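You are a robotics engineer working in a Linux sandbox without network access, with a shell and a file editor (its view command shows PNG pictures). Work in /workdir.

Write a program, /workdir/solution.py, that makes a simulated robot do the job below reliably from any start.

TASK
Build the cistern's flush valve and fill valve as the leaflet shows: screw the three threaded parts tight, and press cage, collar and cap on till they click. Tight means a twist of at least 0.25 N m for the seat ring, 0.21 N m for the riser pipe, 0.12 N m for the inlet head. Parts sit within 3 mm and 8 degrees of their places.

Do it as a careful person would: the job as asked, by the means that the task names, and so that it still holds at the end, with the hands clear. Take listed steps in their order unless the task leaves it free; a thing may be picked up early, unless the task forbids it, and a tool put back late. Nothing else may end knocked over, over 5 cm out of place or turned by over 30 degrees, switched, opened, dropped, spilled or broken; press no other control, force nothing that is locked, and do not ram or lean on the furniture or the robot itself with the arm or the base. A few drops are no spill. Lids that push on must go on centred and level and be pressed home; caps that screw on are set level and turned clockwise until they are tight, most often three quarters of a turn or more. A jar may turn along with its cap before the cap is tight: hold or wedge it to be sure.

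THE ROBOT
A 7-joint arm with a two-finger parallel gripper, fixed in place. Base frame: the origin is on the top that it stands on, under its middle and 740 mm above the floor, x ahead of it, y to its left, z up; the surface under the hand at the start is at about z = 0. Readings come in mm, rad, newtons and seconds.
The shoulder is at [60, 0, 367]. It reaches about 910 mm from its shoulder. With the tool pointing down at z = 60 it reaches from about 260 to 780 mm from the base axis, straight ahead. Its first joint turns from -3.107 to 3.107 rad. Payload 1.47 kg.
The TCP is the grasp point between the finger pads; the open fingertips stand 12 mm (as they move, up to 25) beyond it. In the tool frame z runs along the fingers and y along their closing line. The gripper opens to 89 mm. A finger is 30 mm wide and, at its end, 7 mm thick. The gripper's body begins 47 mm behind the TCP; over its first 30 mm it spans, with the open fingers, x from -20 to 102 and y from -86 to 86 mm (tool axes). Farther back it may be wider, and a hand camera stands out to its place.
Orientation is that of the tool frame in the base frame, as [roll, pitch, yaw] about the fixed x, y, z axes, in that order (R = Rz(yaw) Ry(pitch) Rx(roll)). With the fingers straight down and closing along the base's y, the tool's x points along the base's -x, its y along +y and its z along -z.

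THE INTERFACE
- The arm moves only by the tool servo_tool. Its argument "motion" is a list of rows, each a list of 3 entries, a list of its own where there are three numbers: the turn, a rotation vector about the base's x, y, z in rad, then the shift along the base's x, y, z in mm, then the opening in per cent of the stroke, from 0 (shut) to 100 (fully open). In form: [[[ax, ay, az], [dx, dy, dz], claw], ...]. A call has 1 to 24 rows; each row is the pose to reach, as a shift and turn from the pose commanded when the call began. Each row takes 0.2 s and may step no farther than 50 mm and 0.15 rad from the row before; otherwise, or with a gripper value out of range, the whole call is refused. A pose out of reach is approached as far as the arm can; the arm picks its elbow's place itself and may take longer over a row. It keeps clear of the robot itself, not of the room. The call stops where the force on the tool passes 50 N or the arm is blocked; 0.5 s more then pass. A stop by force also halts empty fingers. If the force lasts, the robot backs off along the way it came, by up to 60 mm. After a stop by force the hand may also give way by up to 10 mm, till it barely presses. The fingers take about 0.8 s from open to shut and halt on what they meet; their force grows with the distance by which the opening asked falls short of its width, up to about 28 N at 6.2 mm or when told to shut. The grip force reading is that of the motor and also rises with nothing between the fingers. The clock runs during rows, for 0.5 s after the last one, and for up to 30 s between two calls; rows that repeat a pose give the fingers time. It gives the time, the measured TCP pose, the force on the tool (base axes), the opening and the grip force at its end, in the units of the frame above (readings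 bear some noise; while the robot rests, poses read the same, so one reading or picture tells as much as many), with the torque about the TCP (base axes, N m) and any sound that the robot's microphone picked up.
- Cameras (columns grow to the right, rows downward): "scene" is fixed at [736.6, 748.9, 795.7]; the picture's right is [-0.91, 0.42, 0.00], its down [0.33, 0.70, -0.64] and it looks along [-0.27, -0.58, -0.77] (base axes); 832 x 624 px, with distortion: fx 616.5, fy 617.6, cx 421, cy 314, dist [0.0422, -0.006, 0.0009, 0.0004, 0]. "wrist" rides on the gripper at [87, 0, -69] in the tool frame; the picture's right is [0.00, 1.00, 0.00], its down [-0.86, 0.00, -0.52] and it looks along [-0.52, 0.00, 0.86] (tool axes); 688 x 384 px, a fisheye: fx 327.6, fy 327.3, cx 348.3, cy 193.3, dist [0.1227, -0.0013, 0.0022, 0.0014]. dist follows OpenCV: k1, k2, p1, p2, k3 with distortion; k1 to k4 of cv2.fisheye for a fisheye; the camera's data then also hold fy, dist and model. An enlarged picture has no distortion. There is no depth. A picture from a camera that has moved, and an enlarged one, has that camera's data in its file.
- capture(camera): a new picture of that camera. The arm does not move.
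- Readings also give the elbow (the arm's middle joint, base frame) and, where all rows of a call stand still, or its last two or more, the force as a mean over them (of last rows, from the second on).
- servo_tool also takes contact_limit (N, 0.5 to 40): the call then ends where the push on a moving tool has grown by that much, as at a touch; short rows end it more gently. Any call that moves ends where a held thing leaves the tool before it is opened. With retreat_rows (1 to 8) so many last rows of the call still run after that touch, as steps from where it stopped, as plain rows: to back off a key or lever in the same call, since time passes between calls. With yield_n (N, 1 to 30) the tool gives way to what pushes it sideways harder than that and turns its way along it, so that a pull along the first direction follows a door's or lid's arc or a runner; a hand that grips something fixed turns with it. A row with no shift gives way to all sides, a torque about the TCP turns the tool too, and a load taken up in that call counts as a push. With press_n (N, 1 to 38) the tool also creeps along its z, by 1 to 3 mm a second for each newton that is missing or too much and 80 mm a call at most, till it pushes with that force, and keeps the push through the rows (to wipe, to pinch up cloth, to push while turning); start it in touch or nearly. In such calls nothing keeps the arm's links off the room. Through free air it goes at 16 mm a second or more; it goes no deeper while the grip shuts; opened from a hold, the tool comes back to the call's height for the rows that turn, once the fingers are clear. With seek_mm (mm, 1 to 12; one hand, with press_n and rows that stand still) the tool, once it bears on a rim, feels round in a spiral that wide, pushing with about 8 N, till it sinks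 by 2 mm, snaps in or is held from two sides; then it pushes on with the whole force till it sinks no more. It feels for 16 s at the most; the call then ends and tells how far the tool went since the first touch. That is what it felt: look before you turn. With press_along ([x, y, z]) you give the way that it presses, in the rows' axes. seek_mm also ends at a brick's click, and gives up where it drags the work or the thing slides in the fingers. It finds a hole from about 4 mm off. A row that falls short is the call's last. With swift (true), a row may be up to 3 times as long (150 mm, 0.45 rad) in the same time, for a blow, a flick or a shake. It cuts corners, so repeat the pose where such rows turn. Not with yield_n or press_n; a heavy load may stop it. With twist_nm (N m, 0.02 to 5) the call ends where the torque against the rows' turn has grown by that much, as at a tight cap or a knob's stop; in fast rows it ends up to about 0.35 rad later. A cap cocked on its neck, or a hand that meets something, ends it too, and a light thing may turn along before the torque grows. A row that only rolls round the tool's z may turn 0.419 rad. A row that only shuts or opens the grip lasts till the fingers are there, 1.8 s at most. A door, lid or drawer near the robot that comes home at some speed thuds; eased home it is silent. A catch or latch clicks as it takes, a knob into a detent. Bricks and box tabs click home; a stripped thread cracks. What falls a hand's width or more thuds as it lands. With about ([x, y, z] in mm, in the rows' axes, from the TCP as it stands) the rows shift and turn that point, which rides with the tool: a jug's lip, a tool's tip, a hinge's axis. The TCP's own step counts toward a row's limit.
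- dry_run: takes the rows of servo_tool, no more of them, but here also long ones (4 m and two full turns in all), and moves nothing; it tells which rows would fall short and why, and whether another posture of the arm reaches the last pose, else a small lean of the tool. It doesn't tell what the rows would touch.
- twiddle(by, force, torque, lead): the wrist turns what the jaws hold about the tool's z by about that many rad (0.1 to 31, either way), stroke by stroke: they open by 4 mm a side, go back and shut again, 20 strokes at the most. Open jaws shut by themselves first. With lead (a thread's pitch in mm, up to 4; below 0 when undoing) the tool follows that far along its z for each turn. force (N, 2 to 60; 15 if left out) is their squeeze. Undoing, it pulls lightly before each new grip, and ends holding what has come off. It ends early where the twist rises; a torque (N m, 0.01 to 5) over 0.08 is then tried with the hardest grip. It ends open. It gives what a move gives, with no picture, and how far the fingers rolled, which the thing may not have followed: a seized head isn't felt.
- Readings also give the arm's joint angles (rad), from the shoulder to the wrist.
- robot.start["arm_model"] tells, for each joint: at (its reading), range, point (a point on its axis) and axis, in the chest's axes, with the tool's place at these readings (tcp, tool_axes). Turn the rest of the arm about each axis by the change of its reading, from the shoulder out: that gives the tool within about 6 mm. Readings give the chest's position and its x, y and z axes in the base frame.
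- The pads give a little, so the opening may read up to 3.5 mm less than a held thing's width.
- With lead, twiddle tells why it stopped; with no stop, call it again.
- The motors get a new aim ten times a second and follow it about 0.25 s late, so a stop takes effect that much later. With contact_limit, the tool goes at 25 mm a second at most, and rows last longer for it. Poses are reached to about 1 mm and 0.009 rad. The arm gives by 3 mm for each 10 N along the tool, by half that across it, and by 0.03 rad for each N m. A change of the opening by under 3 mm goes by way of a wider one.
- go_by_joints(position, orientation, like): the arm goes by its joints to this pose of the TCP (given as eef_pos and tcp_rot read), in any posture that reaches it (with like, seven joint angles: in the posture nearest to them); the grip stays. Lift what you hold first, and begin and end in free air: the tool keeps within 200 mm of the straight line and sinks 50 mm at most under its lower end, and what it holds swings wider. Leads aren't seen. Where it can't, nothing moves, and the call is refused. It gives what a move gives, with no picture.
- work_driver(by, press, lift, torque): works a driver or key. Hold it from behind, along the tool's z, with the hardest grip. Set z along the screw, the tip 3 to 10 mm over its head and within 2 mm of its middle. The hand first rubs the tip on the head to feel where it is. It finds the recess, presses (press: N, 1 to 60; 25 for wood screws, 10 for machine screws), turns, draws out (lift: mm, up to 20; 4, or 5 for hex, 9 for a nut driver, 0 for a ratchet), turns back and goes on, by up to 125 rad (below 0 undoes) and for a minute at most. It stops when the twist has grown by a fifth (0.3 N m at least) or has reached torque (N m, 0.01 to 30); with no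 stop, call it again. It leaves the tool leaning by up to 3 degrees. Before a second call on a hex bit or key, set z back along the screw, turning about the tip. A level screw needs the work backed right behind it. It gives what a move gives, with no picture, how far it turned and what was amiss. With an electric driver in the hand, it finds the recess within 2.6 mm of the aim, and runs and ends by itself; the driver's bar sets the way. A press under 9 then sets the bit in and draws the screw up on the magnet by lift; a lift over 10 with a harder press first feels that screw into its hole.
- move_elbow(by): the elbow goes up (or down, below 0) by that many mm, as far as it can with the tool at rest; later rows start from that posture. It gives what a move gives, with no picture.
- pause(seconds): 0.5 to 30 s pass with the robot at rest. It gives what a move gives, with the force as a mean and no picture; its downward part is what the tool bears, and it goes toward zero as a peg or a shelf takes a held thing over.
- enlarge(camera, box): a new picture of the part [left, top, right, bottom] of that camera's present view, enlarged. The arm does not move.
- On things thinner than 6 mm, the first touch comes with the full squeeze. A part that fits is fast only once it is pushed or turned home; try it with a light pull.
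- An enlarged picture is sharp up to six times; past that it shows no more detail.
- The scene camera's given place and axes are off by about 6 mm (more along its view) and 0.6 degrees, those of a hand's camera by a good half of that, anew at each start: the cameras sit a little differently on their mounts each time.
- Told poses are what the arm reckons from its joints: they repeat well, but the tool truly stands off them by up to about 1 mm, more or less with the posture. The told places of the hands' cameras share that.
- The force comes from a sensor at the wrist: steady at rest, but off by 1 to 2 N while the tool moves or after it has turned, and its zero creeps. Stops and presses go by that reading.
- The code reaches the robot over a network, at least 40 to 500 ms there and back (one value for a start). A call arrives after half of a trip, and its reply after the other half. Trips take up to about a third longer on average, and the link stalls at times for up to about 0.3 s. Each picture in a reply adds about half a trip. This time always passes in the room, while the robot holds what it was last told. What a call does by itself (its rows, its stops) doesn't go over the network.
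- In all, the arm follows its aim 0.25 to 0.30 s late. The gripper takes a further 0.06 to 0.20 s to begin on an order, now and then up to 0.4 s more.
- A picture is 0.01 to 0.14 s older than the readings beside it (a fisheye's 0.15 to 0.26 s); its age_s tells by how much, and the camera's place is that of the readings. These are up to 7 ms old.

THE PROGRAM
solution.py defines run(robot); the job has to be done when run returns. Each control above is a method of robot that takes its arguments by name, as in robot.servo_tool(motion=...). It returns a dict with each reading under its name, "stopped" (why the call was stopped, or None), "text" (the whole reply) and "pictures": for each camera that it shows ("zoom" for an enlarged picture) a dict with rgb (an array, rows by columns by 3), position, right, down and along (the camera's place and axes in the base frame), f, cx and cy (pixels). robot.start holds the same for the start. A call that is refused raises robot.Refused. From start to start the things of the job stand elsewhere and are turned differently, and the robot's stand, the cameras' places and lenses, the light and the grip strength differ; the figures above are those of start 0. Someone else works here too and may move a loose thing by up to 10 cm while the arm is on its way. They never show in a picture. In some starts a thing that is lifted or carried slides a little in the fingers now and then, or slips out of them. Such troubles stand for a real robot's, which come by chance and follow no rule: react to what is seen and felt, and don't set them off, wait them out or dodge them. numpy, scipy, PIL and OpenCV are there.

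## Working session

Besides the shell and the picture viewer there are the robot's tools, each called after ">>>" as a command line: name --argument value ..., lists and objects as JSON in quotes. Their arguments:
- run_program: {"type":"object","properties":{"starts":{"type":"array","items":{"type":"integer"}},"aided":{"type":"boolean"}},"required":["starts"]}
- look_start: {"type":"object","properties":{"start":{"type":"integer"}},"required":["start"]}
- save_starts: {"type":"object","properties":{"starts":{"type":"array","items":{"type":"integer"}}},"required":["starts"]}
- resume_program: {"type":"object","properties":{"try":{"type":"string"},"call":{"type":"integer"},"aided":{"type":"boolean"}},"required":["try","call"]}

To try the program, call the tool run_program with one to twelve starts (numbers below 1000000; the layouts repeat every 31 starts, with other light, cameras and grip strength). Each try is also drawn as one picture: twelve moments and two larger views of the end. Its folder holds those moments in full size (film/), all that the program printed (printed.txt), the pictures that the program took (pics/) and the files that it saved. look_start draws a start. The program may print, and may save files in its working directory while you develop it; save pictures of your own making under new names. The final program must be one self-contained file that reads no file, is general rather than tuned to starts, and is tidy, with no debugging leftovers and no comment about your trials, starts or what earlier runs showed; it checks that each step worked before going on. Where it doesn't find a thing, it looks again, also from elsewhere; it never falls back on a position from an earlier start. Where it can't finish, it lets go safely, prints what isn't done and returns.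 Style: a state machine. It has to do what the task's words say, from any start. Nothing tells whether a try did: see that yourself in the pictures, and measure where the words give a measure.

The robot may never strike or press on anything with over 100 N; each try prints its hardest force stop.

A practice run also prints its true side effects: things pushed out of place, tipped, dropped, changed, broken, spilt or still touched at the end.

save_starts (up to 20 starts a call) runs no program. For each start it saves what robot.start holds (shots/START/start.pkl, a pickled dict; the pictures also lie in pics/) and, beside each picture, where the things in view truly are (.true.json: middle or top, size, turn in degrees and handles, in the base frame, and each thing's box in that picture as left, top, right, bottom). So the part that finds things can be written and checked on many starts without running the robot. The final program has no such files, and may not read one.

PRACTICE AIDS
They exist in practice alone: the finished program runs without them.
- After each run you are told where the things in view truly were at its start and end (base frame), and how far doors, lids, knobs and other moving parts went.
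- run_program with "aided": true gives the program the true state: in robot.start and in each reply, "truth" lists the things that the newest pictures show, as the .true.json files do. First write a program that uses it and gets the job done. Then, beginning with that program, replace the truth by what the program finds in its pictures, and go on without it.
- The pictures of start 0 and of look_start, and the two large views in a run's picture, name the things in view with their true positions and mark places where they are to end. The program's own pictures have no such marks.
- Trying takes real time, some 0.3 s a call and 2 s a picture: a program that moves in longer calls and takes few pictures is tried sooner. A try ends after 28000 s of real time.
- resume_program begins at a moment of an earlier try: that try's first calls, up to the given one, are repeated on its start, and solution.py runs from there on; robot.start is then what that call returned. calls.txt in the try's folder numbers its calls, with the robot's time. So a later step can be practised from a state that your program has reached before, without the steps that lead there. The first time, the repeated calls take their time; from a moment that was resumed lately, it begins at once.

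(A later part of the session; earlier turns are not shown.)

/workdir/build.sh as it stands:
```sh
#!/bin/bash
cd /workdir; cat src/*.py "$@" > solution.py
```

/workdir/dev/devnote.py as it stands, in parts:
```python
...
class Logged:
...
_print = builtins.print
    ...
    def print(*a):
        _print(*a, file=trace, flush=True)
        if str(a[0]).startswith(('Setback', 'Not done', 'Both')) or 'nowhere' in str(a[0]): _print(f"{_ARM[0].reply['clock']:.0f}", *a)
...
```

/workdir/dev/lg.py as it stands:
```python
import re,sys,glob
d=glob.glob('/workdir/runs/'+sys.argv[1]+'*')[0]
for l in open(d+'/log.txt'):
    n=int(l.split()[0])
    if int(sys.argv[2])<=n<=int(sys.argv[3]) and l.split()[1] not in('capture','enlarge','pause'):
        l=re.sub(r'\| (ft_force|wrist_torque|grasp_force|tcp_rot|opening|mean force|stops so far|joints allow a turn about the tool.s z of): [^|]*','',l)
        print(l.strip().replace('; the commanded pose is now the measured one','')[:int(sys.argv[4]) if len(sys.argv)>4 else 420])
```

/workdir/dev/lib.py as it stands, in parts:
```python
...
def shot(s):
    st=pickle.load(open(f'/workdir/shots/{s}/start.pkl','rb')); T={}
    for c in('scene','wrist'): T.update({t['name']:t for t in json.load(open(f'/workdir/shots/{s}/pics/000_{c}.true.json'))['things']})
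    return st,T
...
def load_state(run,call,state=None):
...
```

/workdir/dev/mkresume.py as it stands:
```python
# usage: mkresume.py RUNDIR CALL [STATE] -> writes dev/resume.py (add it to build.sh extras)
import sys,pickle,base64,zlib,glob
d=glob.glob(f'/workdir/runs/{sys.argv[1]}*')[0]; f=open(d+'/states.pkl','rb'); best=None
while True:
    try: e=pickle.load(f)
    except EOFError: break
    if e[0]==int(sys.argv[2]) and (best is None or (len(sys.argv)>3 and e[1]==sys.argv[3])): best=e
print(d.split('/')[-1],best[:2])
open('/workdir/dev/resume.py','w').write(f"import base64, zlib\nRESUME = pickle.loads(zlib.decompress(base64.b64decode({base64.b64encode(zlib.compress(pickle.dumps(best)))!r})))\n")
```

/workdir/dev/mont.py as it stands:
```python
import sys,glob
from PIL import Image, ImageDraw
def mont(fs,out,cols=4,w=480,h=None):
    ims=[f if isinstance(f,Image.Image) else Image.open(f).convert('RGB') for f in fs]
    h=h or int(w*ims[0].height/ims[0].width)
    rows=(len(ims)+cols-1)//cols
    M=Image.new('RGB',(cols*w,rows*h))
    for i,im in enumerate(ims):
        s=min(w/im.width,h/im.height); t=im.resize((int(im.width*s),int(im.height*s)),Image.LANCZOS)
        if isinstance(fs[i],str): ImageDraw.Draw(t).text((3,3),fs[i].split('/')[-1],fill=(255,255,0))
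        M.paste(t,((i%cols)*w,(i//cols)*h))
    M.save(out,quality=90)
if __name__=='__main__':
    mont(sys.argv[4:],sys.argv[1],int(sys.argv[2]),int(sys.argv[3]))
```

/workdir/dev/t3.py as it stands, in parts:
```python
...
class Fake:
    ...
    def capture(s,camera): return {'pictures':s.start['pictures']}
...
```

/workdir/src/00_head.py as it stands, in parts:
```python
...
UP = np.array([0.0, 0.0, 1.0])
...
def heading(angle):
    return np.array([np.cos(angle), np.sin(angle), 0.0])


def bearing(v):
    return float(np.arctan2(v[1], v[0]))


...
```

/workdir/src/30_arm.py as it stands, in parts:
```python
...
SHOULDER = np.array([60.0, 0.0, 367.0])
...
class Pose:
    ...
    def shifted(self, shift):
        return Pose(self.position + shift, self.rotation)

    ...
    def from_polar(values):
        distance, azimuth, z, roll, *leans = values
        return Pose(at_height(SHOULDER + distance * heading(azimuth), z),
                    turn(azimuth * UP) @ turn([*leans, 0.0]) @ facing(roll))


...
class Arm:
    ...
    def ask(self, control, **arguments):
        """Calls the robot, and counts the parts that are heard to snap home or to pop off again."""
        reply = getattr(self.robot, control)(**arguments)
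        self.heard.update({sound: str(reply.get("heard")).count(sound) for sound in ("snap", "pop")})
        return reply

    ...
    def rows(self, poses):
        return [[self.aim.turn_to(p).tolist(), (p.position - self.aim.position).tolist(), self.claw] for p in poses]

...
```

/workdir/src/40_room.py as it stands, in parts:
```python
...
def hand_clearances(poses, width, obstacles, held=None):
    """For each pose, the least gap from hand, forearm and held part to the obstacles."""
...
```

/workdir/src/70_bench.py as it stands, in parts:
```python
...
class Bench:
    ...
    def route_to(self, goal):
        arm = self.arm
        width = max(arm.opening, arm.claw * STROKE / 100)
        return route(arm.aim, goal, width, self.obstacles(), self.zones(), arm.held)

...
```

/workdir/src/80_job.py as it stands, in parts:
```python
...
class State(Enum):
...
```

```bash
cd /workdir; cat src/40_room.py; python3 dev/lg.py 043_start193 136 143 420
```

```text
# ---------------------------------------------------------------------------------------- keeping clear

ROBOT_BODY = [Block(np.array([1.0, 42.0, 85.0]), np.eye(3), (138, 174, 17)),
              Block(np.array([60.0, 0.0, 220.0]), np.eye(3), (55, 55, 220)),
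              Block(np.array([-103.0, 168.0, 500.0]), np.eye(3), (30, 30, 500))]
ROLLS = np.radians(np.arange(-135, 136, 15))


def roll_cost(roll):
    """Wide rolls bring the last joint near its end, and tempt the wrist to flip."""
    return 2 * np.abs(roll) + 20 * np.maximum(np.abs(roll) - 1.6, 0)


@cache
def hand_balls(width):
    """Balls (x, y, z, radius) that cover the hand, in the tool's axes."""
    half, tip = width / 2, tip_depth(width)
    balls = [(0, 0, -68, 21), (0, 0, -180, 46), (0, 0, -240, 50), (0, 0, -290, 50), (-47, 0, -102, 22),
             (-47, 0, -127, 22), (93, 0, -79, 24), (70, 0, -96, 13), (50, 0, -110, 13)]
    for side in (-1, 1):
        balls += [(x, side * (half + y), tip - 0.5, 0.5) for x in (-14.6, 14.6) for y in (0.5, 6.5)]
        balls += [(x, side * (half + 3.5), tip - z, 3.5) for x in (-11.5, -6, 0, 6, 11.5) for z in (3.5, 10)]
        balls += [(x, side * (half + 7), tip - z, 7) for x in (-9, 0, 9) for z in (18, 28, 40)]
        balls += [(0, side * (half + y), tip - z, 13) for y, z in ((13, 44), (24, 60), (35, 76))]
        balls += [(0, side * 32, -68, 21), (0, side * 24, -95, 31), (0, side * 15, -130, 40)]
    return np.array(balls, float)


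def hand_clearances(poses, width, obstacles, held=None):
    """For each pose, the least gap from hand, forearm and held part to the obstacles."""
    balls = hand_balls(width)
    if held:
        heights = np.linspace(3, held.shape.height - 3, int(held.shape.height / 15) + 2)[:, None]
        skin = held.revolve(held.shape.radius - 3, heights, np.arange(10) * np.pi / 5)
        balls = np.vstack([balls, np.column_stack([skin, np.full(len(skin), 4.0)])])
    centres = np.zeros((len(poses), len(balls) + 7, 3))
    for row, pose in zip(centres, poses):
        bend = np.sqrt(max(325 ** 2 - np.sum((pose.wrist - SHOULDER) ** 2) / 4, 0.0))
        row[:-7] = balls[:, :3] @ pose.rotation.T + pose.position
        row[-7:] = np.linspace(pose.wrist, (pose.wrist + SHOULDER) / 2 + 0.5 * bend * UP, 7)
    gaps = np.full(len(poses), 60.0)
    for obstacle in obstacles:
        radii = np.append(balls[:, 3], np.full(7, -np.inf if obstacle in ROBOT_BODY else 52.0))
        extent = obstacle.shape.size / 2 if isinstance(obstacle, Thing) else np.linalg.norm(obstacle.half)
        which, ball = np.nonzero(np.linalg.norm(centres - obstacle.middle, axis=2) - radii - extent < gaps[:, None])
        np.minimum.at(gaps, which, obstacle.distance(centres[which, ball]) - radii[ball])
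    return gaps


def lowest_of_hand(pose, width):
    balls = hand_balls(width)
    return float((balls[:, :3] @ pose.rotation[2] - balls[:, 3]).min() + pose.position[2])


def sweep(start, goal):
    """Poses from one set of polar values to another, slow at both ends and never beyond reach."""
    change = goal - start
    length = np.linalg.norm([change[0], change[1] * max(start[0], goal[0]), change[2]])
    angle = abs(change[1] + change[3]) + np.hypot(*change[4:]) + abs(change[1]) * np.abs([start[4:], goal[4:]]).max()
    count = max(length / 44, angle / 0.14)
    steps = np.array([0.5, *np.ones(int(count)), 0.5] if count > 0.5 else [1.0])
    poses = []
    for share in np.cumsum(steps) / steps.sum():
        values = start + share * change
        while Pose.from_polar(values).stretch > EASY_REACH + 2 and values[0] > 300:
            values[0] -= 2
        poses.append(Pose.from_polar(values))
    return poses


def route(start, goal, width, obstacles, zones, held):
    """Up, across and down again, at the least height that clears the obstacles well and passes over the zones."""
    tight = min(10.0, hand_clearances([start, goal], width, obstacles, held).min() - 2)
    first, last = start.polar(), goal.polar()
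    best = (-np.inf, None)
    for farthest, height in product((np.inf, 480), np.arange(max(first[2], last[2]), max(first[2], last[2], 440) + 1, 20)):
        corners = [first, first.copy(), last.copy(), last]
        for corner in corners[1:3]:
            corner[0] = min(corner[0] + np.clip(230 - corner[0], 0, 0.4 * (height - corner[2])), farthest)
            corner[2] = height
        up, across, down = (sweep(a, b) if np.abs(a - b).max() > 1e-6 else [] for a, b in zip(corners, corners[1:]))
        poses = up + across + down or [goal]
        gaps = hand_clearances(poses, width, obstacles, held)
        spare = min(gaps.min() - tight, gaps[len(up) + 1:len(up) + len(across) - 2].min(initial=99) - 28,
                    hand_clearances(across[1:-1], width, zones, held).min(initial=99) - 6)
        if spare > best[0] + 1 or spare >= 0:
            best = spare, poses
        if spare >= 0:
            break
    return [pose for a, b in zip([start] + best[1], best[1]) for pose in straight(a, b, 47, 0.144)]


136 servo_tool {'rows': 1, 'last': '([0.000 0.000 0.000], [0.000 0.000 0.000], 0.00)'} -> clock: 172.4 | eef_pos: [685.5, 425.3, 28.6] | joint angles: [0.606, 1.257, -0.012, 1.054, 0.024, 0.48, -0.014] | elbow: [303.1, 166.9, 407.9]
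137 servo_tool {'rows': 4, 'last': '([-0.000 0.000 0.000], [-0.02 0.03 35.01], 0.00)'} -> clock: 174.0 | eef_pos: [685.4, 425.3, 63.5] | joint angles: [0.606, 1.168, -0.012, 1.115, 0.023, 0.51, -0.012] | elbow: [298.9, 164.1, 433.9]
140 dry_run {'rows': 19, 'last': '([-0 -0.01 -1.22], [-264.27 -686.58 -1.11], 0.00)'} -> every row is in reach
141 servo_tool {'rows': 24, 'last': '([0.001 -0.008 -0.877], [-112.75 -573.02 260], 0.00)'} -> clock: 178.7 | eef_pos: [703.4, 344.7, 323.2] | joint angles: [0.539, 0.677, -0.068, 1.215, 0.051, 0.902, -0.026] | elbow: [253.9, 112.0, 562.9] | heard: thud | stopped in row 11: the held thing left the tool
```

```bash
cd /workdir; grep -v "refresh\|stroke\|snug\|sector\|DECIDE" runs/043_start204/trace.txt | awk '$1+0>1170 || f{f=1; print}' | awk '{k=$1" "$2; if($2=="grip"){g=$0; n++} else {if(n){print n"x",g; n=0}; print}}' | cut -c1-190 | head -60; grep dry_run runs/043_start204/log.txt | awk '$1>650' | sed 's/.*-> //' | sed 's/[0-9.]\+/N/g' | cut -c1-330 | sort | uniq -c | sort -rn | head -8
```

```text
1176.3 ===== RECOVER overflow collar overflow collar call 697 real 1946 cpu 372
1180.1 ===== PICK overflow collar overflow collar call 699 real 1949 cpu 372
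20x 1180.1 grip ([378.42 2.12 39.14 1.05 -0.3 0.17], -0.35, 10.46, True, 33.28, 56, 49.77) 
1180.1 ===== MAKE_ROOM overflow collar overflow collar call 719 real 2344 cpu 612
Setback: a free move ended early (the arm fell short).
1423.5 ===== RECOVER overflow collar overflow collar call 720 real 2345 cpu 612
1427.3 ===== PICK overflow collar overflow collar call 722 real 2348 cpu 612
20x 1427.3 grip ([379.85 2.13 39.72 1.05 -0.43 0.25], -0.50, 11.52, True, 37.89, 56, 54.27) 
1427.3 ===== MAKE_ROOM overflow collar overflow collar call 742 real 2966 cpu 979
Setback: a free move ended early (the arm fell short).
1797.3 ===== RECOVER overflow collar overflow collar call 743 real 2967 cpu 979
1801.1 ===== PICK overflow collar overflow collar call 745 real 2970 cpu 979
5x 1801.1 grip ([375.94 2.12 39.28 0.79 0.46 -0.46], 0.65, -11.39, False, 23.21, 56, 56.15) 
1917.4 identify wrist overflow collar 0.00 ((overflow collar, 0.77)) [-140.41 321.07 14] [0.000 0.000 1.000]  <n124>
1x 1917.4 grip ([375.03 2.12 39.28 0.79 0.46 -0.46], 0.65, -11.39, False, 22.16, 56, 48.15) 
1952.9 gripped 39.10 40 27.30 (-0.30, 0.00, -0.10) [0.130 -0.261 0.020] 
1954.3 ===== SET_DOWN overflow collar overflow collar call 760 real 3221 cpu 1123
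1955.5 in hand [-10.97 0.01 22.21] [0.612 -0.002 -0.791] moved [0.311 0.010 -0.995] 0.72  <n125>
1962.6 in hand [-10.29 0.39 22.39] [0.612 -0.002 -0.791] moved [0.681 0.385 0.175] 0.74  <n126>
1969.6 set down [-140.37 340.01 15.49] [0.000 0.001 1.000] 1.48 (0.20, -0.10, 0.30) 
Setback: a free move ended early (the arm fell short).
1972.1 ===== RECOVER overflow collar overflow collar call 771 real 3253 cpu 1128
1976.1 ===== PICK overflow collar overflow collar call 773 real 3256 cpu 1128
1x 1976.1 grip ([406.11 2.1 36.89 -0.08 0 0], 0.00, -11.50, False, 60.00, 56, 2.77) 
1976.1 straighten (1.53, 0.36, 0.45, 2.55, 2.32, 0.36, -2.99) [389.96 2.1 77.1 0.53 0.34 -0.57] [406.11 2.1 74.61 -0.08 0 0] 
Setback: a free move ended early (the arm fell short).
2005.4 ===== RECOVER overflow collar overflow collar call 780 real 3303 cpu 1151
2009.4 ===== PICK overflow collar overflow collar call 782 real 3306 cpu 1152
1x 2009.4 grip ([406.11 2.1 36.89 -0.08 0 0], 0.00, -11.50, False, 60.00, 56, 2.77) 
2009.4 straighten (1.31, 0.34, 0.67, 2.56, 2.30, 0.29, -2.99) [390 2.1 93.2 0.53 0.34 -0.57] [406.11 2.1 74.61 -0.08 0 0] 
2060.0 identify wrist overflow collar 0.00 ((overflow collar, 0.79)) [-140.36 338.47 14] [0.000 0.000 1.000]  <n127>
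1x 2060.0 grip ([404.78 2.1 36.89 -0.08 0 0], 0.00, -11.50, False, 60.00, 56, -5.23) 
2094.8 gripped 38.90 40 28.20 (-0.20, 0.30, 0.10) [0.029 -0.034 0.211] 
2096.3 ===== MOUNT overflow collar overflow collar call 797 real 3409 cpu 1204
2096.3 straighten (1.40, 0.98, 1.02, 2.00, 2.00, -0.90, -2.09) [404.71 2.1 71.94 -0.08 -0 0] [328.63 0.99 260.1 0 0 0] 
2118.9 in hand [-11.08 -0.52 23.19] [0.010 0.003 -1.000] moved [0.377 -0.520 0.089] 0.74  <n128>
2118.9 guide [-0.436 0.436 0.660] [0.004 -0.000 1.000] 0.76  <n129>
2127.2 lowered [0.137 -0.107 0.111] -0.50 False (-0.80, -0.30, 0.80) {'snap': 2, 'pop': 0} 
2129.7 ===== CHECK overflow collar overflow collar call 811 real 3460 cpu 1207
2130.8 mounted [-0.685 0.516 0.189] [0.008 0.002 1.000] 0.80 0.77  <n130>
The overflow collar is in place.
2130.8 ===== PICK head cap head cap call 813 real 3465 cpu 1210
1x 2130.8 grip ([329.1 0.27 27.78 0 0 0], 0.00, 0.00, False, 60.00, 57, -11.20) 
2130.8 straighten (-0.16, 0.78, 1.65, 2.11, 2.30, -1.24, -2.27) [348.1 0.99 271.58 0 -0 -0.01] [329.1 0.27 69.43 0 0 0] 
2145.9 identify wrist head cap 0.60 ((head cap, 0.91)) [377.17 88.86 10.5] [0.000 0.000 1.000]  <n131>
1x 2145.9 grip ([329.38 0.27 27.78 0 0 0], 0.00, 0.00, False, 60.00, 57, -19.20) 
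2151.5 gripped 40.90 41 28.00 (0.40, -0.10, -0.20) [0.131 0.244 -0.484] 
2152.9 ===== MOUNT head cap head cap call 824 real 3483 cpu 1210
2157.4 in hand [-0.43 -0.13 16.3] [0.012 -0.000 -1.000] moved [-0.171 -0.125 -0.501] 0.85  <n132>
2157.4 guide [0.95 -0.06 1.06] [0.007 0.002 1.000] 0.79  <n133>
2165.2 lowered [0.16 -0.01 1.9] -0.50 True (0.00, -0.40, 0.90) {'snap': 2, 'pop': 0} 
2167.7 ===== CHECK head cap head cap call 834 real 3504 cpu 1211
2168.8 mounted [0.27 -0.02 1.89] [0.008 0.004 1.000] 0.92 0.87  <n134>
2168.8 ===== PRESS head cap head cap call 836 real 3506 cpu 1211
2175.0 pressed head cap 18 [0.574 0.481 0.636] eef_pos: [360.5, 282.3, 232.6] | ft_force: [-0.4, -0.4, 1.1] | wrist_torque: [0.03, 0.01, 0.01] | opening: 13.9 | grasp_force: 0.0 | heard: sna
2176.2 ===== CHECK head cap head cap call 839 real 3516 cpu 1212
2177.4 mounted [0.514 -0.213 0.704] [0.009 0.005 1.000] 0.94 0.90  <n135>
The head cap is in place.
2177.4 ===== FINISH () head cap call 841 real 3518 cpu 1212
Both valves are built.
     17 would fall short: row N, N, N, N, N (row N: the arm would meet the robot's body; short by N mm and N rad; another posture of the arm reaches the last pose)
     11 would fall short: row N, N, N, N, N, N (row N: the arm would meet the robot's body; short by N mm and N rad; another posture of the arm reaches the last pose)
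      7 would fall short: row N (row N: the arm would meet the robot's body; short by N mm and N rad; another posture of the arm reaches the last pose)
      7 every row is in reach
      6 would fall short: row N, N, N, N, N, N, N, N, N, N, N (row N: the arm would meet the robot's body; short by N mm and N rad; another posture of the arm reaches the last pose)
      6 would fall short: row N, N, N, N (row N: the arm would meet the robot's body; short by N mm and N rad; another posture of the arm reaches the last pose)
      5 would fall short: row N, N, N, N, N, N, N, N, N, N, N, N, N, N (row N: the arm would meet the robot's body; short by N mm and N rad; another posture of the arm reaches the last pose)
      5 would fall short: row N, N, N, N, N, N, N (row N: the arm would meet the robot's body; short by N mm and N rad; another posture of the arm reaches the last pose)
```

```bash
cd /workdir; cat > dev/hpole.py <<'E'


def hook(job):
    for r in (240, 300, 400, 550):
        out = []
        for az in (1.95, 2.0, 2.04, 2.08, 2.12, 2.16):
            p = Pose.from_polar([r, az, 37, 0, 0, 0])
            t = job.arm.ask("dry_run", motion=job.arm.rows((job.bench.route_to(p.shifted(40 * UP)) + [p])[::-2][::-1]))["text"]
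            out.append((az, 'ok' if 'fall short' not in t else t[t.index('short by'):][:18]))
        _print(r, out)
    return State.END
E
python3 dev/mkresume.py 043_start204 650 PICK; ./build.sh dev/devnote.py dev/resume.py dev/hpole.py; python3 dev/smoke.py | tail -1
python3 - <<'E'
exec(open('/workdir/dev/lib.py').read())
for s in range(31):
    st,T=shot(s)
    az=[(round(bearing(np.array(t['middle'])-SHOULDER),2),n) for n,t in T.items() if 'middle' in t]
    if max(az)[0]>1.4 or min(az)[0]<-1.9: print(s,max(az),min(az))
E
```

```text
043_start204 (650, 'PICK')
smoke OK, reached dry_runTraceback (most recent call last):
  File "<stdin>", line 5, in <module>
ValueError: max() iterable argument is empty
```

>>> resume_program --try "043_start204" --call 650

```text
start 204: the program ran to its end; ended at 979 s after 24 calls; force stops 0; side effects: none; picture: runs/044_start204/film.png
truly, at the start (base frame, mm): outlet gasket middle [338.0, 448.0, 4.0], turned 154.0 degrees; flush seal middle [170.0, 137.0, 4.0], turned -93.0 degrees; overflow tube middle [406.0, 182.0, 75.0], turned 62.0 degrees; flush float middle [291.0, 121.0, 13.0], turned 105.0 degrees; inlet washer middle [337.0, 192.0, 4.0], turned -30.0 degrees; fill float middle [580.0, 167.0, 22.0], turned -149.0 degrees; inlet filter middle [462.0, 364.0, 15.0], turned -134.0 degrees; diaphragm middle [467.0, 230.0, 8.0], turned -64.0 degrees; seat ring middle [20.0, 430.0, 14.0], turned 144.0 degrees; guide cage middle [17.0, 296.0, 47.0], turned 91.0 degrees; overflow collar middle [-61.0, 239.0, 14.0], turned -160.0 degrees; riser pipe middle [584.0, 376.0, 81.0], turned -9.0 degrees; inlet head middle [669.0, 263.0, 19.0], turned -95.0 degrees; head cap middle [376.0, 88.0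, 11.0], turned 24.0 degrees; peg block middle [584.0, 376.0, 20.0], turned -9.0 degrees
truly, at the end (base frame, mm): outlet gasket middle [245.0, 280.0, 34.0], turned 153.0 degrees; flush seal middle [245.0, 280.0, 59.0], turned -42.0 degrees; overflow tube middle [245.0, 281.0, 128.0], turned 27.0 degrees; inlet washer middle [360.0, 280.0, 34.0], turned -25.0 degrees; fill float middle [360.0, 279.0, 116.0], turned -124.0 degrees; diaphragm middle [361.0, 280.0, 194.0], turned -49.0 degrees; seat ring middle [245.0, 280.0, 52.0], turned 167.0 degrees; guide cage middle [245.0, 280.0, 103.0], turned 54.0 degrees; overflow collar middle [-139.0, 320.0, 14.0], turned -109.0 degrees; riser pipe middle [360.0, 280.0, 105.0], turned 57.0 degrees; inlet head middle [360.0, 280.0, 176.0], turned -2.0 degrees; head cap middle [376.0, 88.0, 11.0], turned 24.0 degrees; peg block middle [583.0, 376.0, 20.0], turned -9.0 degrees; leaflet middle [255.0, 623.0, 133.0], turned -3.0 degrees
240 [(1.95, 'short by 11.0 mm a'), (2.0, 'short by 21.0 mm a'), (2.04, 'short by 7.0 mm an'), (2.08, 'short by 18.0 mm a'), (2.12, 'short by 28.0 mm a'), (2.16, 'short by 29.0 mm a')]
300 [(1.95, 'short by 16.0 mm a'), (2.0, 'short by 24.0 mm a'), (2.04, 'short by 34.0 mm a'), (2.08, 'short by 59.0 mm a'), (2.12, 'short by 24.0 mm a'), (2.16, 'short by 11.0 mm a')]
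400 [(1.95, 'ok'), (2.0, 'short by 21.0 mm a'), (2.04, 'short by 36.0 mm a'), (2.08, 'short by 46.0 mm a'), (2.12, 'short by 71.0 mm a'), (2.16, 'short by 8.0 mm an')]
550 [(1.95, 'ok'), (2.0, 'ok'), (2.04, 'ok'), (2.08, 'ok'), (2.12, 'ok'), (2.16, 'ok')]
974 Not done: the overflow collar.
974 Not done: the head cap.
```

```bash
cd /workdir; grep -v "refresh\|stroke\|snug\|sector\|DECIDE\|identify scene" runs/043_start192/trace.txt | cut -c1-200 | head -78
```

```text
   0.0 ===== FIND_BASE outlet gasket None call 0 real 0 cpu 0
   0.0 base scene 0.26 ((0.07, 0.00), (0.14, 0.00)) 
   0.0 base wrist 0.16 ((0.00, 0.00), (0.00, 0.00)) 
   0.0 straighten (-1.83, -0.93, 1.23, 2.24, 0.87, 1.41, 2.15) [405.03 -0.28 303 -2.86 0 0] [380 0 430 1.5 0 0] 
Setback: the base was not seen.
  16.3 ===== RECOVER outlet gasket None call 6 real 24 cpu 4
  20.1 ===== FIND_BASE outlet gasket None call 8 real 29 cpu 4
  21.3 base scene 0.18 ((0.06, 0.00), (0.15, 0.00)) 
  21.3 base wrist 0.12 ((0.10, 0.00), (0.08, 0.40)) 
Setback: the base was not seen.
  28.6 ===== RECOVER outlet gasket None call 13 real 51 cpu 9
  32.4 ===== FIND_BASE outlet gasket None call 15 real 54 cpu 9
  33.5 base scene 0.19 ((0.04, 0.00), (0.13, 0.00)) 
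  33.5 base wrist 0.29 ((0.23, 0.00), (0.11, 0.31)) 
Setback: the base was not seen.
  41.7 ===== RECOVER outlet gasket None call 20 real 78 cpu 13
  45.5 ===== FIND_BASE outlet gasket None call 22 real 84 cpu 13
  46.7 base scene 0.20 ((0.03, 0.00), (0.14, 0.00)) 
  46.7 base wrist 0.87 ((0.22, 0.00), (0.37, 0.18)) 
  46.7 leaflet 0.81 [591.32 -92.13 0] -97.39 
  46.7 stub scene outlet [285.46 -49.81 50.86] 0.74  <n001>
  46.7 stub scene inlet [286.74 -161.96 50.04] 0.72  <n002>
  56.7 base wrist 0.98 ((0.10, 0.00), (0.38, 0.46)) 
  56.7 stub wrist outlet [278.21 -43.5 50.28] 0.85  <n003>
  56.7 stub wrist inlet [278.17 -160.11 49.67] 0.71  <n004>
  56.7 mount wrist [-0.02 0.58 -1.51] [0.590 -0.041 -0.031] ([278.14 -43.57 30], [278.4 -158.93 30]) 0.53 
  62.8 stub wrist outlet [281.36 -42.57 51.76] 0.81  <n005>
  62.8 stub wrist inlet [281.43 -157.85 52.88] 0.85  <n006>
  62.8 mount wrist [2.06 1.4 -1.24] [0.37 -1.82 -0.39] ([280.62 -45.06 30], [280.98 -160.41 30]) 0.59 
  68.8 stub wrist outlet [280.17 -45.38 51.46] 0.73  <n007>
  68.8 stub wrist inlet [280.52 -160.32 52.99] 0.83  <n008>
  68.8 mount wrist [2.15 1.95 -1.16] [-0.88 -1.03 -0.36] ([280.39 -45.06 30], [280.68 -160.29 30]) 0.61 
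  72.3 mount scene [-0.79 -0.06 -2.42] [-0.87 5.22 1.07] ([280.39 -45.06 30], [280.68 -160.29 30]) 0.52 
  72.3 leaflet 0.77 [587.8 -86.3 0] -97.49 
  72.3 ===== SURVEY outlet gasket None call 45 real 149 cpu 20
  74.7 peg block [328.78 -343.18 0] 88.25 
  89.9 stub wrist outlet [280.32 -44.76 51.59] 0.83  <n023>
  89.9 mount wrist [1.99 1.67 -1.16] [-0.07 -1.52 -0.51] ([280.43 -45.02 30], [280.71 -160.33 30]) 0.63 
  96.5 stub wrist outlet [280.43 -45.02 52.08] 0.78  <n024>
  96.5 stub wrist inlet [280.84 -160.28 53.98] 0.94  <n025>
  96.5 mount wrist [1.94 1.54 -0.57] [0.01 -1.4 -2.32] ([280.49 -45.08 30], [280.61 -160.21 30]) 0.71 
  96.5 ===== PICK outlet gasket overflow tube call 71 real 233 cpu 29
  96.5 grip ([235.17 -1.02 138.89 0 0 0], 0.00, 0.00, False, 60.00, 41, -11.20) 
 102.6 identify wrist overflow tube 0.71 ((overflow tube, 0.77)) [182.77 -201.15 75] [0.000 0.000 1.000]  <n026>
 102.6 grip ([235.65 -1.02 138.89 0 0 0], 0.00, 0.00, False, 60.00, 41, -19.20) 
 109.4 gripped 24.80 25 20.60 (-0.10, 0.00, 0.20) [0.034 0.247 -0.489] 
 110.8 ===== SET_DOWN outlet gasket overflow tube call 82 real 255 cpu 30
 112.0 in hand [0.27 0.22 62.37] [0.006 -0.006 -1.000] moved [0.21 0.22 -1.03] 0.65  <n027>
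 120.6 in hand [0.24 0.39 63.04] [0.002 -0.004 -1.000] moved [-0.030 0.166 0.671] 0.61  <n028>
 127.0 set down [99.67 -380.25 75.36] [0.007 0.005 1.000] 0.27 (-0.20, 0.30, 0.00) 
 130.4 ===== PICK outlet gasket overflow collar call 92 real 309 cpu 36
 130.4 grip ([143.75 0.56 39.72 -0.78 0.35 0.36], -0.50, 11.52, True, 3.34, 56, 73.63) 
 137.6 grip ([143.79 0.56 39.72 -0.78 0.35 0.36], -0.50, 11.52, True, 2.54, 56, 68.04) 
 141.3 identify wrist overflow collar 0.47 ((fill float, 0.31), (overflow collar, 0.83)) [180.2 76.62 14] [0.000 0.000 1.000]  <n029>
 141.3 grip ([143.2 0.56 39.72 -0.78 0.35 0.36], -0.50, 11.52, True, 3.04, 56, 66.52) 
Setback: the fingers met something on their way to the overflow collar.
 146.0 ===== RECOVER outlet gasket overflow collar call 106 real 339 cpu 38
 149.8 ===== PICK outlet gasket overflow collar call 108 real 344 cpu 38
 149.8 grip ([142.81 0.51 38.25 1.63 0.8 0.05], 0.80, -11.28, False, 3.27, 49, 95.60) 
 159.3 grip ([143.5 0.51 38.25 1.63 0.8 0.05], 0.80, -11.28, False, 3.82, 49, 85.94) 
 159.3 grip ([143.89 0.57 39.72 -0.78 0.35 0.36], -0.50, 11.52, True, 3.49, 56, 98.18) 
 169.3 identify wrist overflow collar 0.83 ((fill float, 0.39), (overflow collar, 0.82)) [180.3 76.61 14] [0.000 0.000 1.000]  <n030>
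 169.3 grip ([143.28 0.56 39.72 -0.78 0.35 0.36], -0.50, 11.52, True, 3.24, 56, 90.94) 
Setback: the fingers met something on their way to the overflow collar.
 174.3 ===== RECOVER outlet gasket overflow collar call 126 real 384 cpu 42
 178.1 ===== PICK outlet gasket overflow collar call 128 real 390 cpu 43
 178.1 grip ([141.25 0.58 39.14 -0.8 0.25 0.25], -0.35, 10.46, True, 14.42, 56, 103.07) 
 182.3 grip ([141.25 0.58 39.14 -0.8 0.25 0.25], -0.35, 10.46, True, 14.88, 56, 94.61) 
 186.2 identify wrist overflow collar 0.82 ((fill float, 0.28), (overflow collar, 0.79)) [180.49 76.5 14] [0.000 0.000 1.000]  <n031>
 186.2 grip ([141.35 0.58 39.14 -0.8 0.25 0.25], -0.35, 10.46, True, 14.70, 56, 94.71) 
 192.9 gripped 40.00 40 21.20 (-0.10, 0.00, 0.00) [1.22 -0.03 0.86] 
 194.4 ===== SET_DOWN outlet gasket overflow collar call 142 real 416 cpu 45
 195.5 in hand [9.01 0.44 24.69] [-0.338 0.002 -0.941] moved [-0.692 0.436 0.559] 0.72  <n032>
 205.3 in hand [8.45 0.78 24.76] [-0.337 0.003 -0.942] moved [-0.555 0.345 0.063] 0.77  <n033>
 212.0 set down [140.65 319.34 14.14] [0.003 -0.005 1.000] 0.05 (0.00, 0.10, -0.20) 
 214.7 ===== PICK outlet gasket outlet gasket call 152 real 463 cpu 51
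 214.7 grip ([452.7 0.49 22.73 0 0 0], 0.00, 0.00, False, 40.27, 73, -11.20) 
 220.5 identify wrist seat ring 0.22 ((seat ring, 0.66)) [505.05 320.65 14] [0.000 0.000 1.000]  <n034>
```

```bash
cd /workdir; awk '$1>=103 && $1<=106 || $1>=124 && $1<=125 || $1>=139 && $1<=140' runs/043_start192/log.txt | cut -c1-620; grep -h "PICK.* overflow collar call" -A8 runs/026_start80/trace.txt | grep -v refresh | cut -c1-170
```

```text
103 dry_run {'rows': 2, 'last': '([-0.000 -0.000 -0.001], [-21.37 4.15 -39.31], 63.06)'} -> every row is in reach
104 servo_tool {'rows': 2, 'last': '([-0.000 -0.000 -0.001], [-8.94 1.39 -16], 63.06)'} -> clock: 143.9 | eef_pos: [195.4, 73.5, 64.9] | tcp_rot: [-3.134, 0.492, -0.209] | ft_force: [-1.4, 0.8, 8.7] | wrist_torque: [0.13, -0.66, 0.04] | opening: 56.0 | grasp_force: 0.1 | joint angles: [-0.103, 0.115, 0.37, 2.951, 0.363, 0.552, 0.131] | elbow: [143.8, 10.9, 652.1] | joints allow a turn about the tool's z of: [2.967, -4.189]
105 servo_tool {'contact_limit': 4, 'rows': 7, 'last': '([0.000 0.000 0.000], [-12.43 2.75 -23.31], 63.06)'} -> clock: 144.9 | eef_pos: [195.4, 73.4, 65.1] | tcp_rot: [-3.134, 0.492, -0.211] | ft_force: [-0.2, -0.1, 0.7] | wrist_torque: [0.0, -0.04, 0.01] | opening: 56.0 | grasp_force: 0.1 | joint angles: [-0.103, 0.113, 0.37, 2.951, 0.363, 0.552, 0.133] | elbow: [144.0, 10.1, 653.1] | joints allow a turn about the tool's z of: [2.967, -4.189] | stopped in row 2: the force on the tool changed by as much as was asked; the commanded pose now lies on the row's line, as far along as the tool got
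106 servo_tool {'rows': 2, 'last': '([0.000 0.000 0.000], [8.53 -1.89 16], 63.06)'} -> clock: 146.0 | eef_pos: [203.5, 71.9, 81.4] | tcp_rot: [3.14, 0.495, -0.216] | ft_force: [-0.1, 0.0, -0.2] | wrist_torque: [-0.01, 0.0, 0.0] | opening: 56.0 | grasp_force: 0.0 | joint angles: [-0.106, 0.035, 0.361, 2.934, 0.34, 0.651, 0.152] | elbow: [121.0, 12.0, 657.9] | joints allow a turn about the tool's z of: [2.793, -3.142]
124 servo_tool {'rows': 2, 'last': '([0.000 -0.001 -0.005], [-8.83 0.93 -16.16], 63.06)'} -> clock: 172.1 | eef_pos: [195.7, 73.3, 65.2] | tcp_rot: [-3.136, 0.497, -0.211] | ft_force: [0.4, 0.4, 5.8] | wrist_torque: [0.12, -0.28, 0.02] | opening: 56.0 | grasp_force: 0.2 | joint angles: [-0.035, 0.115, 0.305, 2.946, 0.372, 0.56, 0.124] | elbow: [144.1, 12.8, 651.9] | joints allow a turn about the tool's z of: [2.967, -4.189]
125 servo_tool {'contact_limit': 4, 'rows': 7, 'last': '([0.000 0.000 0.000], [-12.43 2.76 -23.31], 63.06)'} -> clock: 173.2 | eef_pos: [195.6, 73.3, 65.2] | tcp_rot: [-3.136, 0.496, -0.211] | ft_force: [-0.2, -0.9, 2.7] | wrist_torque: [0.14, -0.15, -0.03] | opening: 56.0 | grasp_force: 0.1 | joint angles: [-0.037, 0.113, 0.305, 2.946, 0.374, 0.56, 0.122] | elbow: [144.1, 12.8, 651.9] | joints allow a turn about the tool's z of: [2.967, -4.189] | stopped in row 2: the force on the tool changed by as much as was asked; the commanded pose now lies on the row's line, as far along as the tool got
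139 servo_tool {'rows': 2, 'last': '([-0.000 -0.001 -0.001], [-5.6 1.21 -16.24], 63.06)'} -> clock: 188.8 | eef_pos: [187.6, 74.4, 63.6] | tcp_rot: [-3.142, 0.354, -0.221] | ft_force: [0.3, -0.4, -0.1] | wrist_torque: [0.05, 0.06, -0.01] | opening: 56.0 | grasp_force: 0.0 | joint angles: [0.075, 0.021, 0.349, 3.068, 0.552, 0.394, 0.101] | elbow: [113.9, 22.0, 659.1] | joints allow a turn about the tool's z of: [1.92, -3.142]
140 servo_tool {'contact_limit': 4, 'rows': 7, 'last': '([-0.000 -0.001 0.000], [-8.39 1.96 -23.41], 63.06)'} -> clock: 190.9 | eef_pos: [179.9, 76.9, 40.0] | tcp_rot: [-3.141, 0.353, -0.22] | ft_force: [-0.4, 0.1, -0.2] | wrist_torque: [-0.01, -0.04, 0.0] | opening: 56.0 | grasp_force: 0.1 | joint angles: [0.073, 0.197, 0.4, 3.047, 0.675, 0.237, 0.014] | elbow: [163.1, 27.9, 645.0] | joints allow a turn about the tool's z of: [0.524, -1.047]
 179.0 ===== PICK outlet gasket overflow collar call 112 real 583 cpu 84
 179.0 grip ([267.4 2.05 39.14 -0.79 0.25 0.25], -0.35, 10.46, True, 4.83, 56, 64.66) 
 187.7 grip ([266.24 2.05 39.14 -0.79 0.25 0.25], -0.35, 10.46, True, 3.76, 56, 59.88) 
--
 797.6 ===== PICK overflow collar overflow collar call 529 real 1407 cpu 142
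 797.6 grip ([378.19 2.13 36.89 0 0 0], 0.00, 0.00, False, 52.40, 56, -11.20) 
 805.2 identify wrist overflow collar 0.00 ((overflow collar, 0.80)) [-139.98 320.24 14] [0.000 0.000 1.000]  <n093>
 805.2 grip ([377.55 2.13 36.89 0 0 0], 0.00, 0.00, False, 52.20, 56, -19.20) 
 810.7 gripped 39.60 40 27.60 (0.20, -0.10, 0.20) [0.376 0.059 0.211] 
 812.1 ===== DECIDE overflow collar overflow collar call 540 real 1424 cpu 143
 812.1 ===== MOUNT overflow collar overflow collar call 540 real 1424 cpu 143
 818.9 in hand [0.52 0.58 22.39] [0.004 0.001 -1.000] moved [0.320 0.581 -0.704] 0.71  <n094>
```

```bash
cd /workdir; python3 - <<'E'
exec(open('/workdir/dev/lib.py').read())
J=load_state('043_start192',108)
p=Pose(np.array([195.4,73.5,64.9]),Rotation.from_euler('xyz',[-3.134,0.492,-0.209]).as_matrix())
cage=[t for s,t in J.bench.loose.items() if s.name=='guide cage'][0]
print(cage.middle,cage.shape.radius,cage.highest, cage.shape.section)
print('gap',hand_clearances([p],56,[cage]))
for a in np.radians(np.arange(-140,-40,10)):
    for r in (cage.shape.radius,):
        q=cage.top+r*heading(a); print(np.degrees(a).round(),q,(q-p.position)@p.rotation)
E
ls runs/043_start192/film | head -20
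```

```text
[267.698 118.77   46.5  ] 28.0 92.99999999999999 [[25.8  0. ]
 [28.   0. ]
 [28.  91.5]
 [26.5 93. ]
 [13.4 93. ]
 [13.4 90. ]
 [24.8 88. ]
 [24.8  1. ]]
gap [3.813]
-140.0 [246.249 100.772  93.   ] [ 25.581 -37.574 -45.308]
-130.0 [249.7    97.321  93.   ] [ 29.188 -34.929 -47.261]
-120.0 [253.698  94.521  93.   ] [ 33.147 -33.036 -49.397]
-110.0 [258.122  92.459  93.   ] [ 37.338 -31.953 -51.652]
-100.0 [262.836  91.196  93.   ] [ 41.634 -31.713 -53.956]
-90.0 [267.698  90.77   93.   ] [ 45.904 -32.323 -56.24 ]
-80.0 [272.56   91.196  93.   ] [ 50.018 -33.764 -58.435]
-70.0 [277.275  92.459  93.   ] [ 53.852 -35.994 -60.472]
-60.0 [281.698  94.521  93.   ] [ 57.289 -38.943 -62.292]
-50.0 [285.696  97.321  93.   ] [ 60.224 -42.523 -63.838]
00_0s.png
01_26s.png
02_63s.png
03_95s.png
04_157s.png
05_224s.png
06_352s.png
07_484s.png
08_598s.png
09_701s.png
10_868s.png
11_968s.png
```

```bash
cd /workdir; cat > solution.py <<'E'
import numpy as np
from PIL import Image
def run(robot):
    p = robot.capture(camera="scene")["pictures"]["scene"]
    d = np.array([240, 90, 110.0]) - p["position"]
    u = np.array([d @ p["right"], d @ p["down"]]) / (d @ p["along"]) * p["f"] + [p["cx"], p["cy"]]
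    z = robot.enlarge(camera="scene", box=[int(u[0] - 70), int(u[1] - 70), int(u[0] + 70), int(u[1] + 70)])["pictures"]["zoom"]
    Image.fromarray(z["rgb"]).save("z.png")
    Image.fromarray(robot.capture(camera="wrist")["pictures"]["wrist"]["rgb"]).save("w.png")
    print(robot.pause(seconds=1)["text"])
E
```

```text
(no output)
```

>>> resume_program --try "043_start192" --call 104

```text
start 192: the program ran to its end; ended at 147 s after 4 calls; force stops 0; side effects: cv cage is still touched; picture: runs/045_start192/film.png
truly, at the start (base frame, mm): outlet gasket middle [457.0, 214.0, 4.0], turned -33.0 degrees; flush seal middle [238.0, 319.0, 4.0], turned 141.0 degrees; overflow tube middle [182.0, -201.0, 75.0], turned -171.0 degrees; flush float middle [349.0, 319.0, 13.0], turned -49.0 degrees; inlet washer middle [106.0, -234.0, 4.0], turned 61.0 degrees; fill float middle [253.0, -325.0, 22.0], turned 86.0 degrees; inlet filter middle [227.0, -261.0, 15.0], turned -68.0 degrees; diaphragm middle [420.0, -528.0, 8.0], turned -1.0 degrees; seat ring middle [504.0, 321.0, 14.0], turned 157.0 degrees; guide cage middle [268.0, 118.0, 47.0], turned -94.0 degrees; overflow collar middle [180.0, 77.0, 14.0], turned 180.0 degrees; riser pipe middle [328.0, -343.0, 81.0], turned -95.0 degrees; inlet head middle [498.0, -457.0, 19.0], turned 106.0 degrees; head cap middle [416.0, -177.0, 11.0], turned 6.0 degrees; leaflet middle [581.0, -88.0, 133.0], turned -98.0 degrees; peg block middle [328.0, -343.0, 20.0], turned -95.0 degrees
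truly, at the end (base frame, mm): outlet gasket middle [457.0, 214.0, 4.0], turned -33.0 degrees; flush seal middle [238.0, 319.0, 4.0], turned 141.0 degrees; overflow tube middle [99.0, -380.0, 75.0], turned 164.0 degrees; flush float middle [349.0, 319.0, 13.0], turned -49.0 degrees; inlet washer middle [106.0, -234.0, 4.0], turned 61.0 degrees; fill float middle [253.0, -325.0, 22.0], turned 86.0 degrees; inlet filter middle [227.0, -261.0, 15.0], turned -68.0 degrees; diaphragm middle [420.0, -528.0, 8.0], turned -1.0 degrees; seat ring middle [504.0, 321.0, 14.0], turned 157.0 degrees; guide cage middle [268.0, 118.0, 47.0], turned -94.0 degrees; overflow collar middle [180.0, 77.0, 14.0], turned 180.0 degrees; riser pipe middle [328.0, -343.0, 81.0], turned -95.0 degrees; inlet head middle [498.0, -457.0, 19.0], turned 106.0 degrees; head cap middle [416.0, -177.0, 11.0], turned 6.0 degrees; leaflet middle [581.0, -88.0, 133.0], turned -98.0 degrees; peg block middle [328.0, -343.0, 20.0], turned -95.0 degrees
clock: 146.6
eef_pos: [195.3, 73.7, 64.7]
tcp_rot: [-3.133, 0.491, -0.209]
ft_force: [-1.1, 1.0, 8.2]
mean force: [-1.14, 1.02, 8.23]
wrist_torque: [0.09, -0.59, 0.05]
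opening: 56.0
grasp_force: 0.0
joint angles: [-0.103, 0.113, 0.372, 2.953, 0.365, 0.548, 0.129]
elbow: [144.0, 11.0, 652.8]
chest position: [0.0, -0.1, 367.2]
chest axes: [[1.0, 0.0, 0.0001], [0.0, 1.0, 0.0], [-0.0001, 0.0, 1.0]]
```

```bash
cd /workdir; python3 dev/mont.py /tmp/m.png 2 800 runs/045_start192/z.png runs/045_start192/w.png
```

```text
(no output)
```

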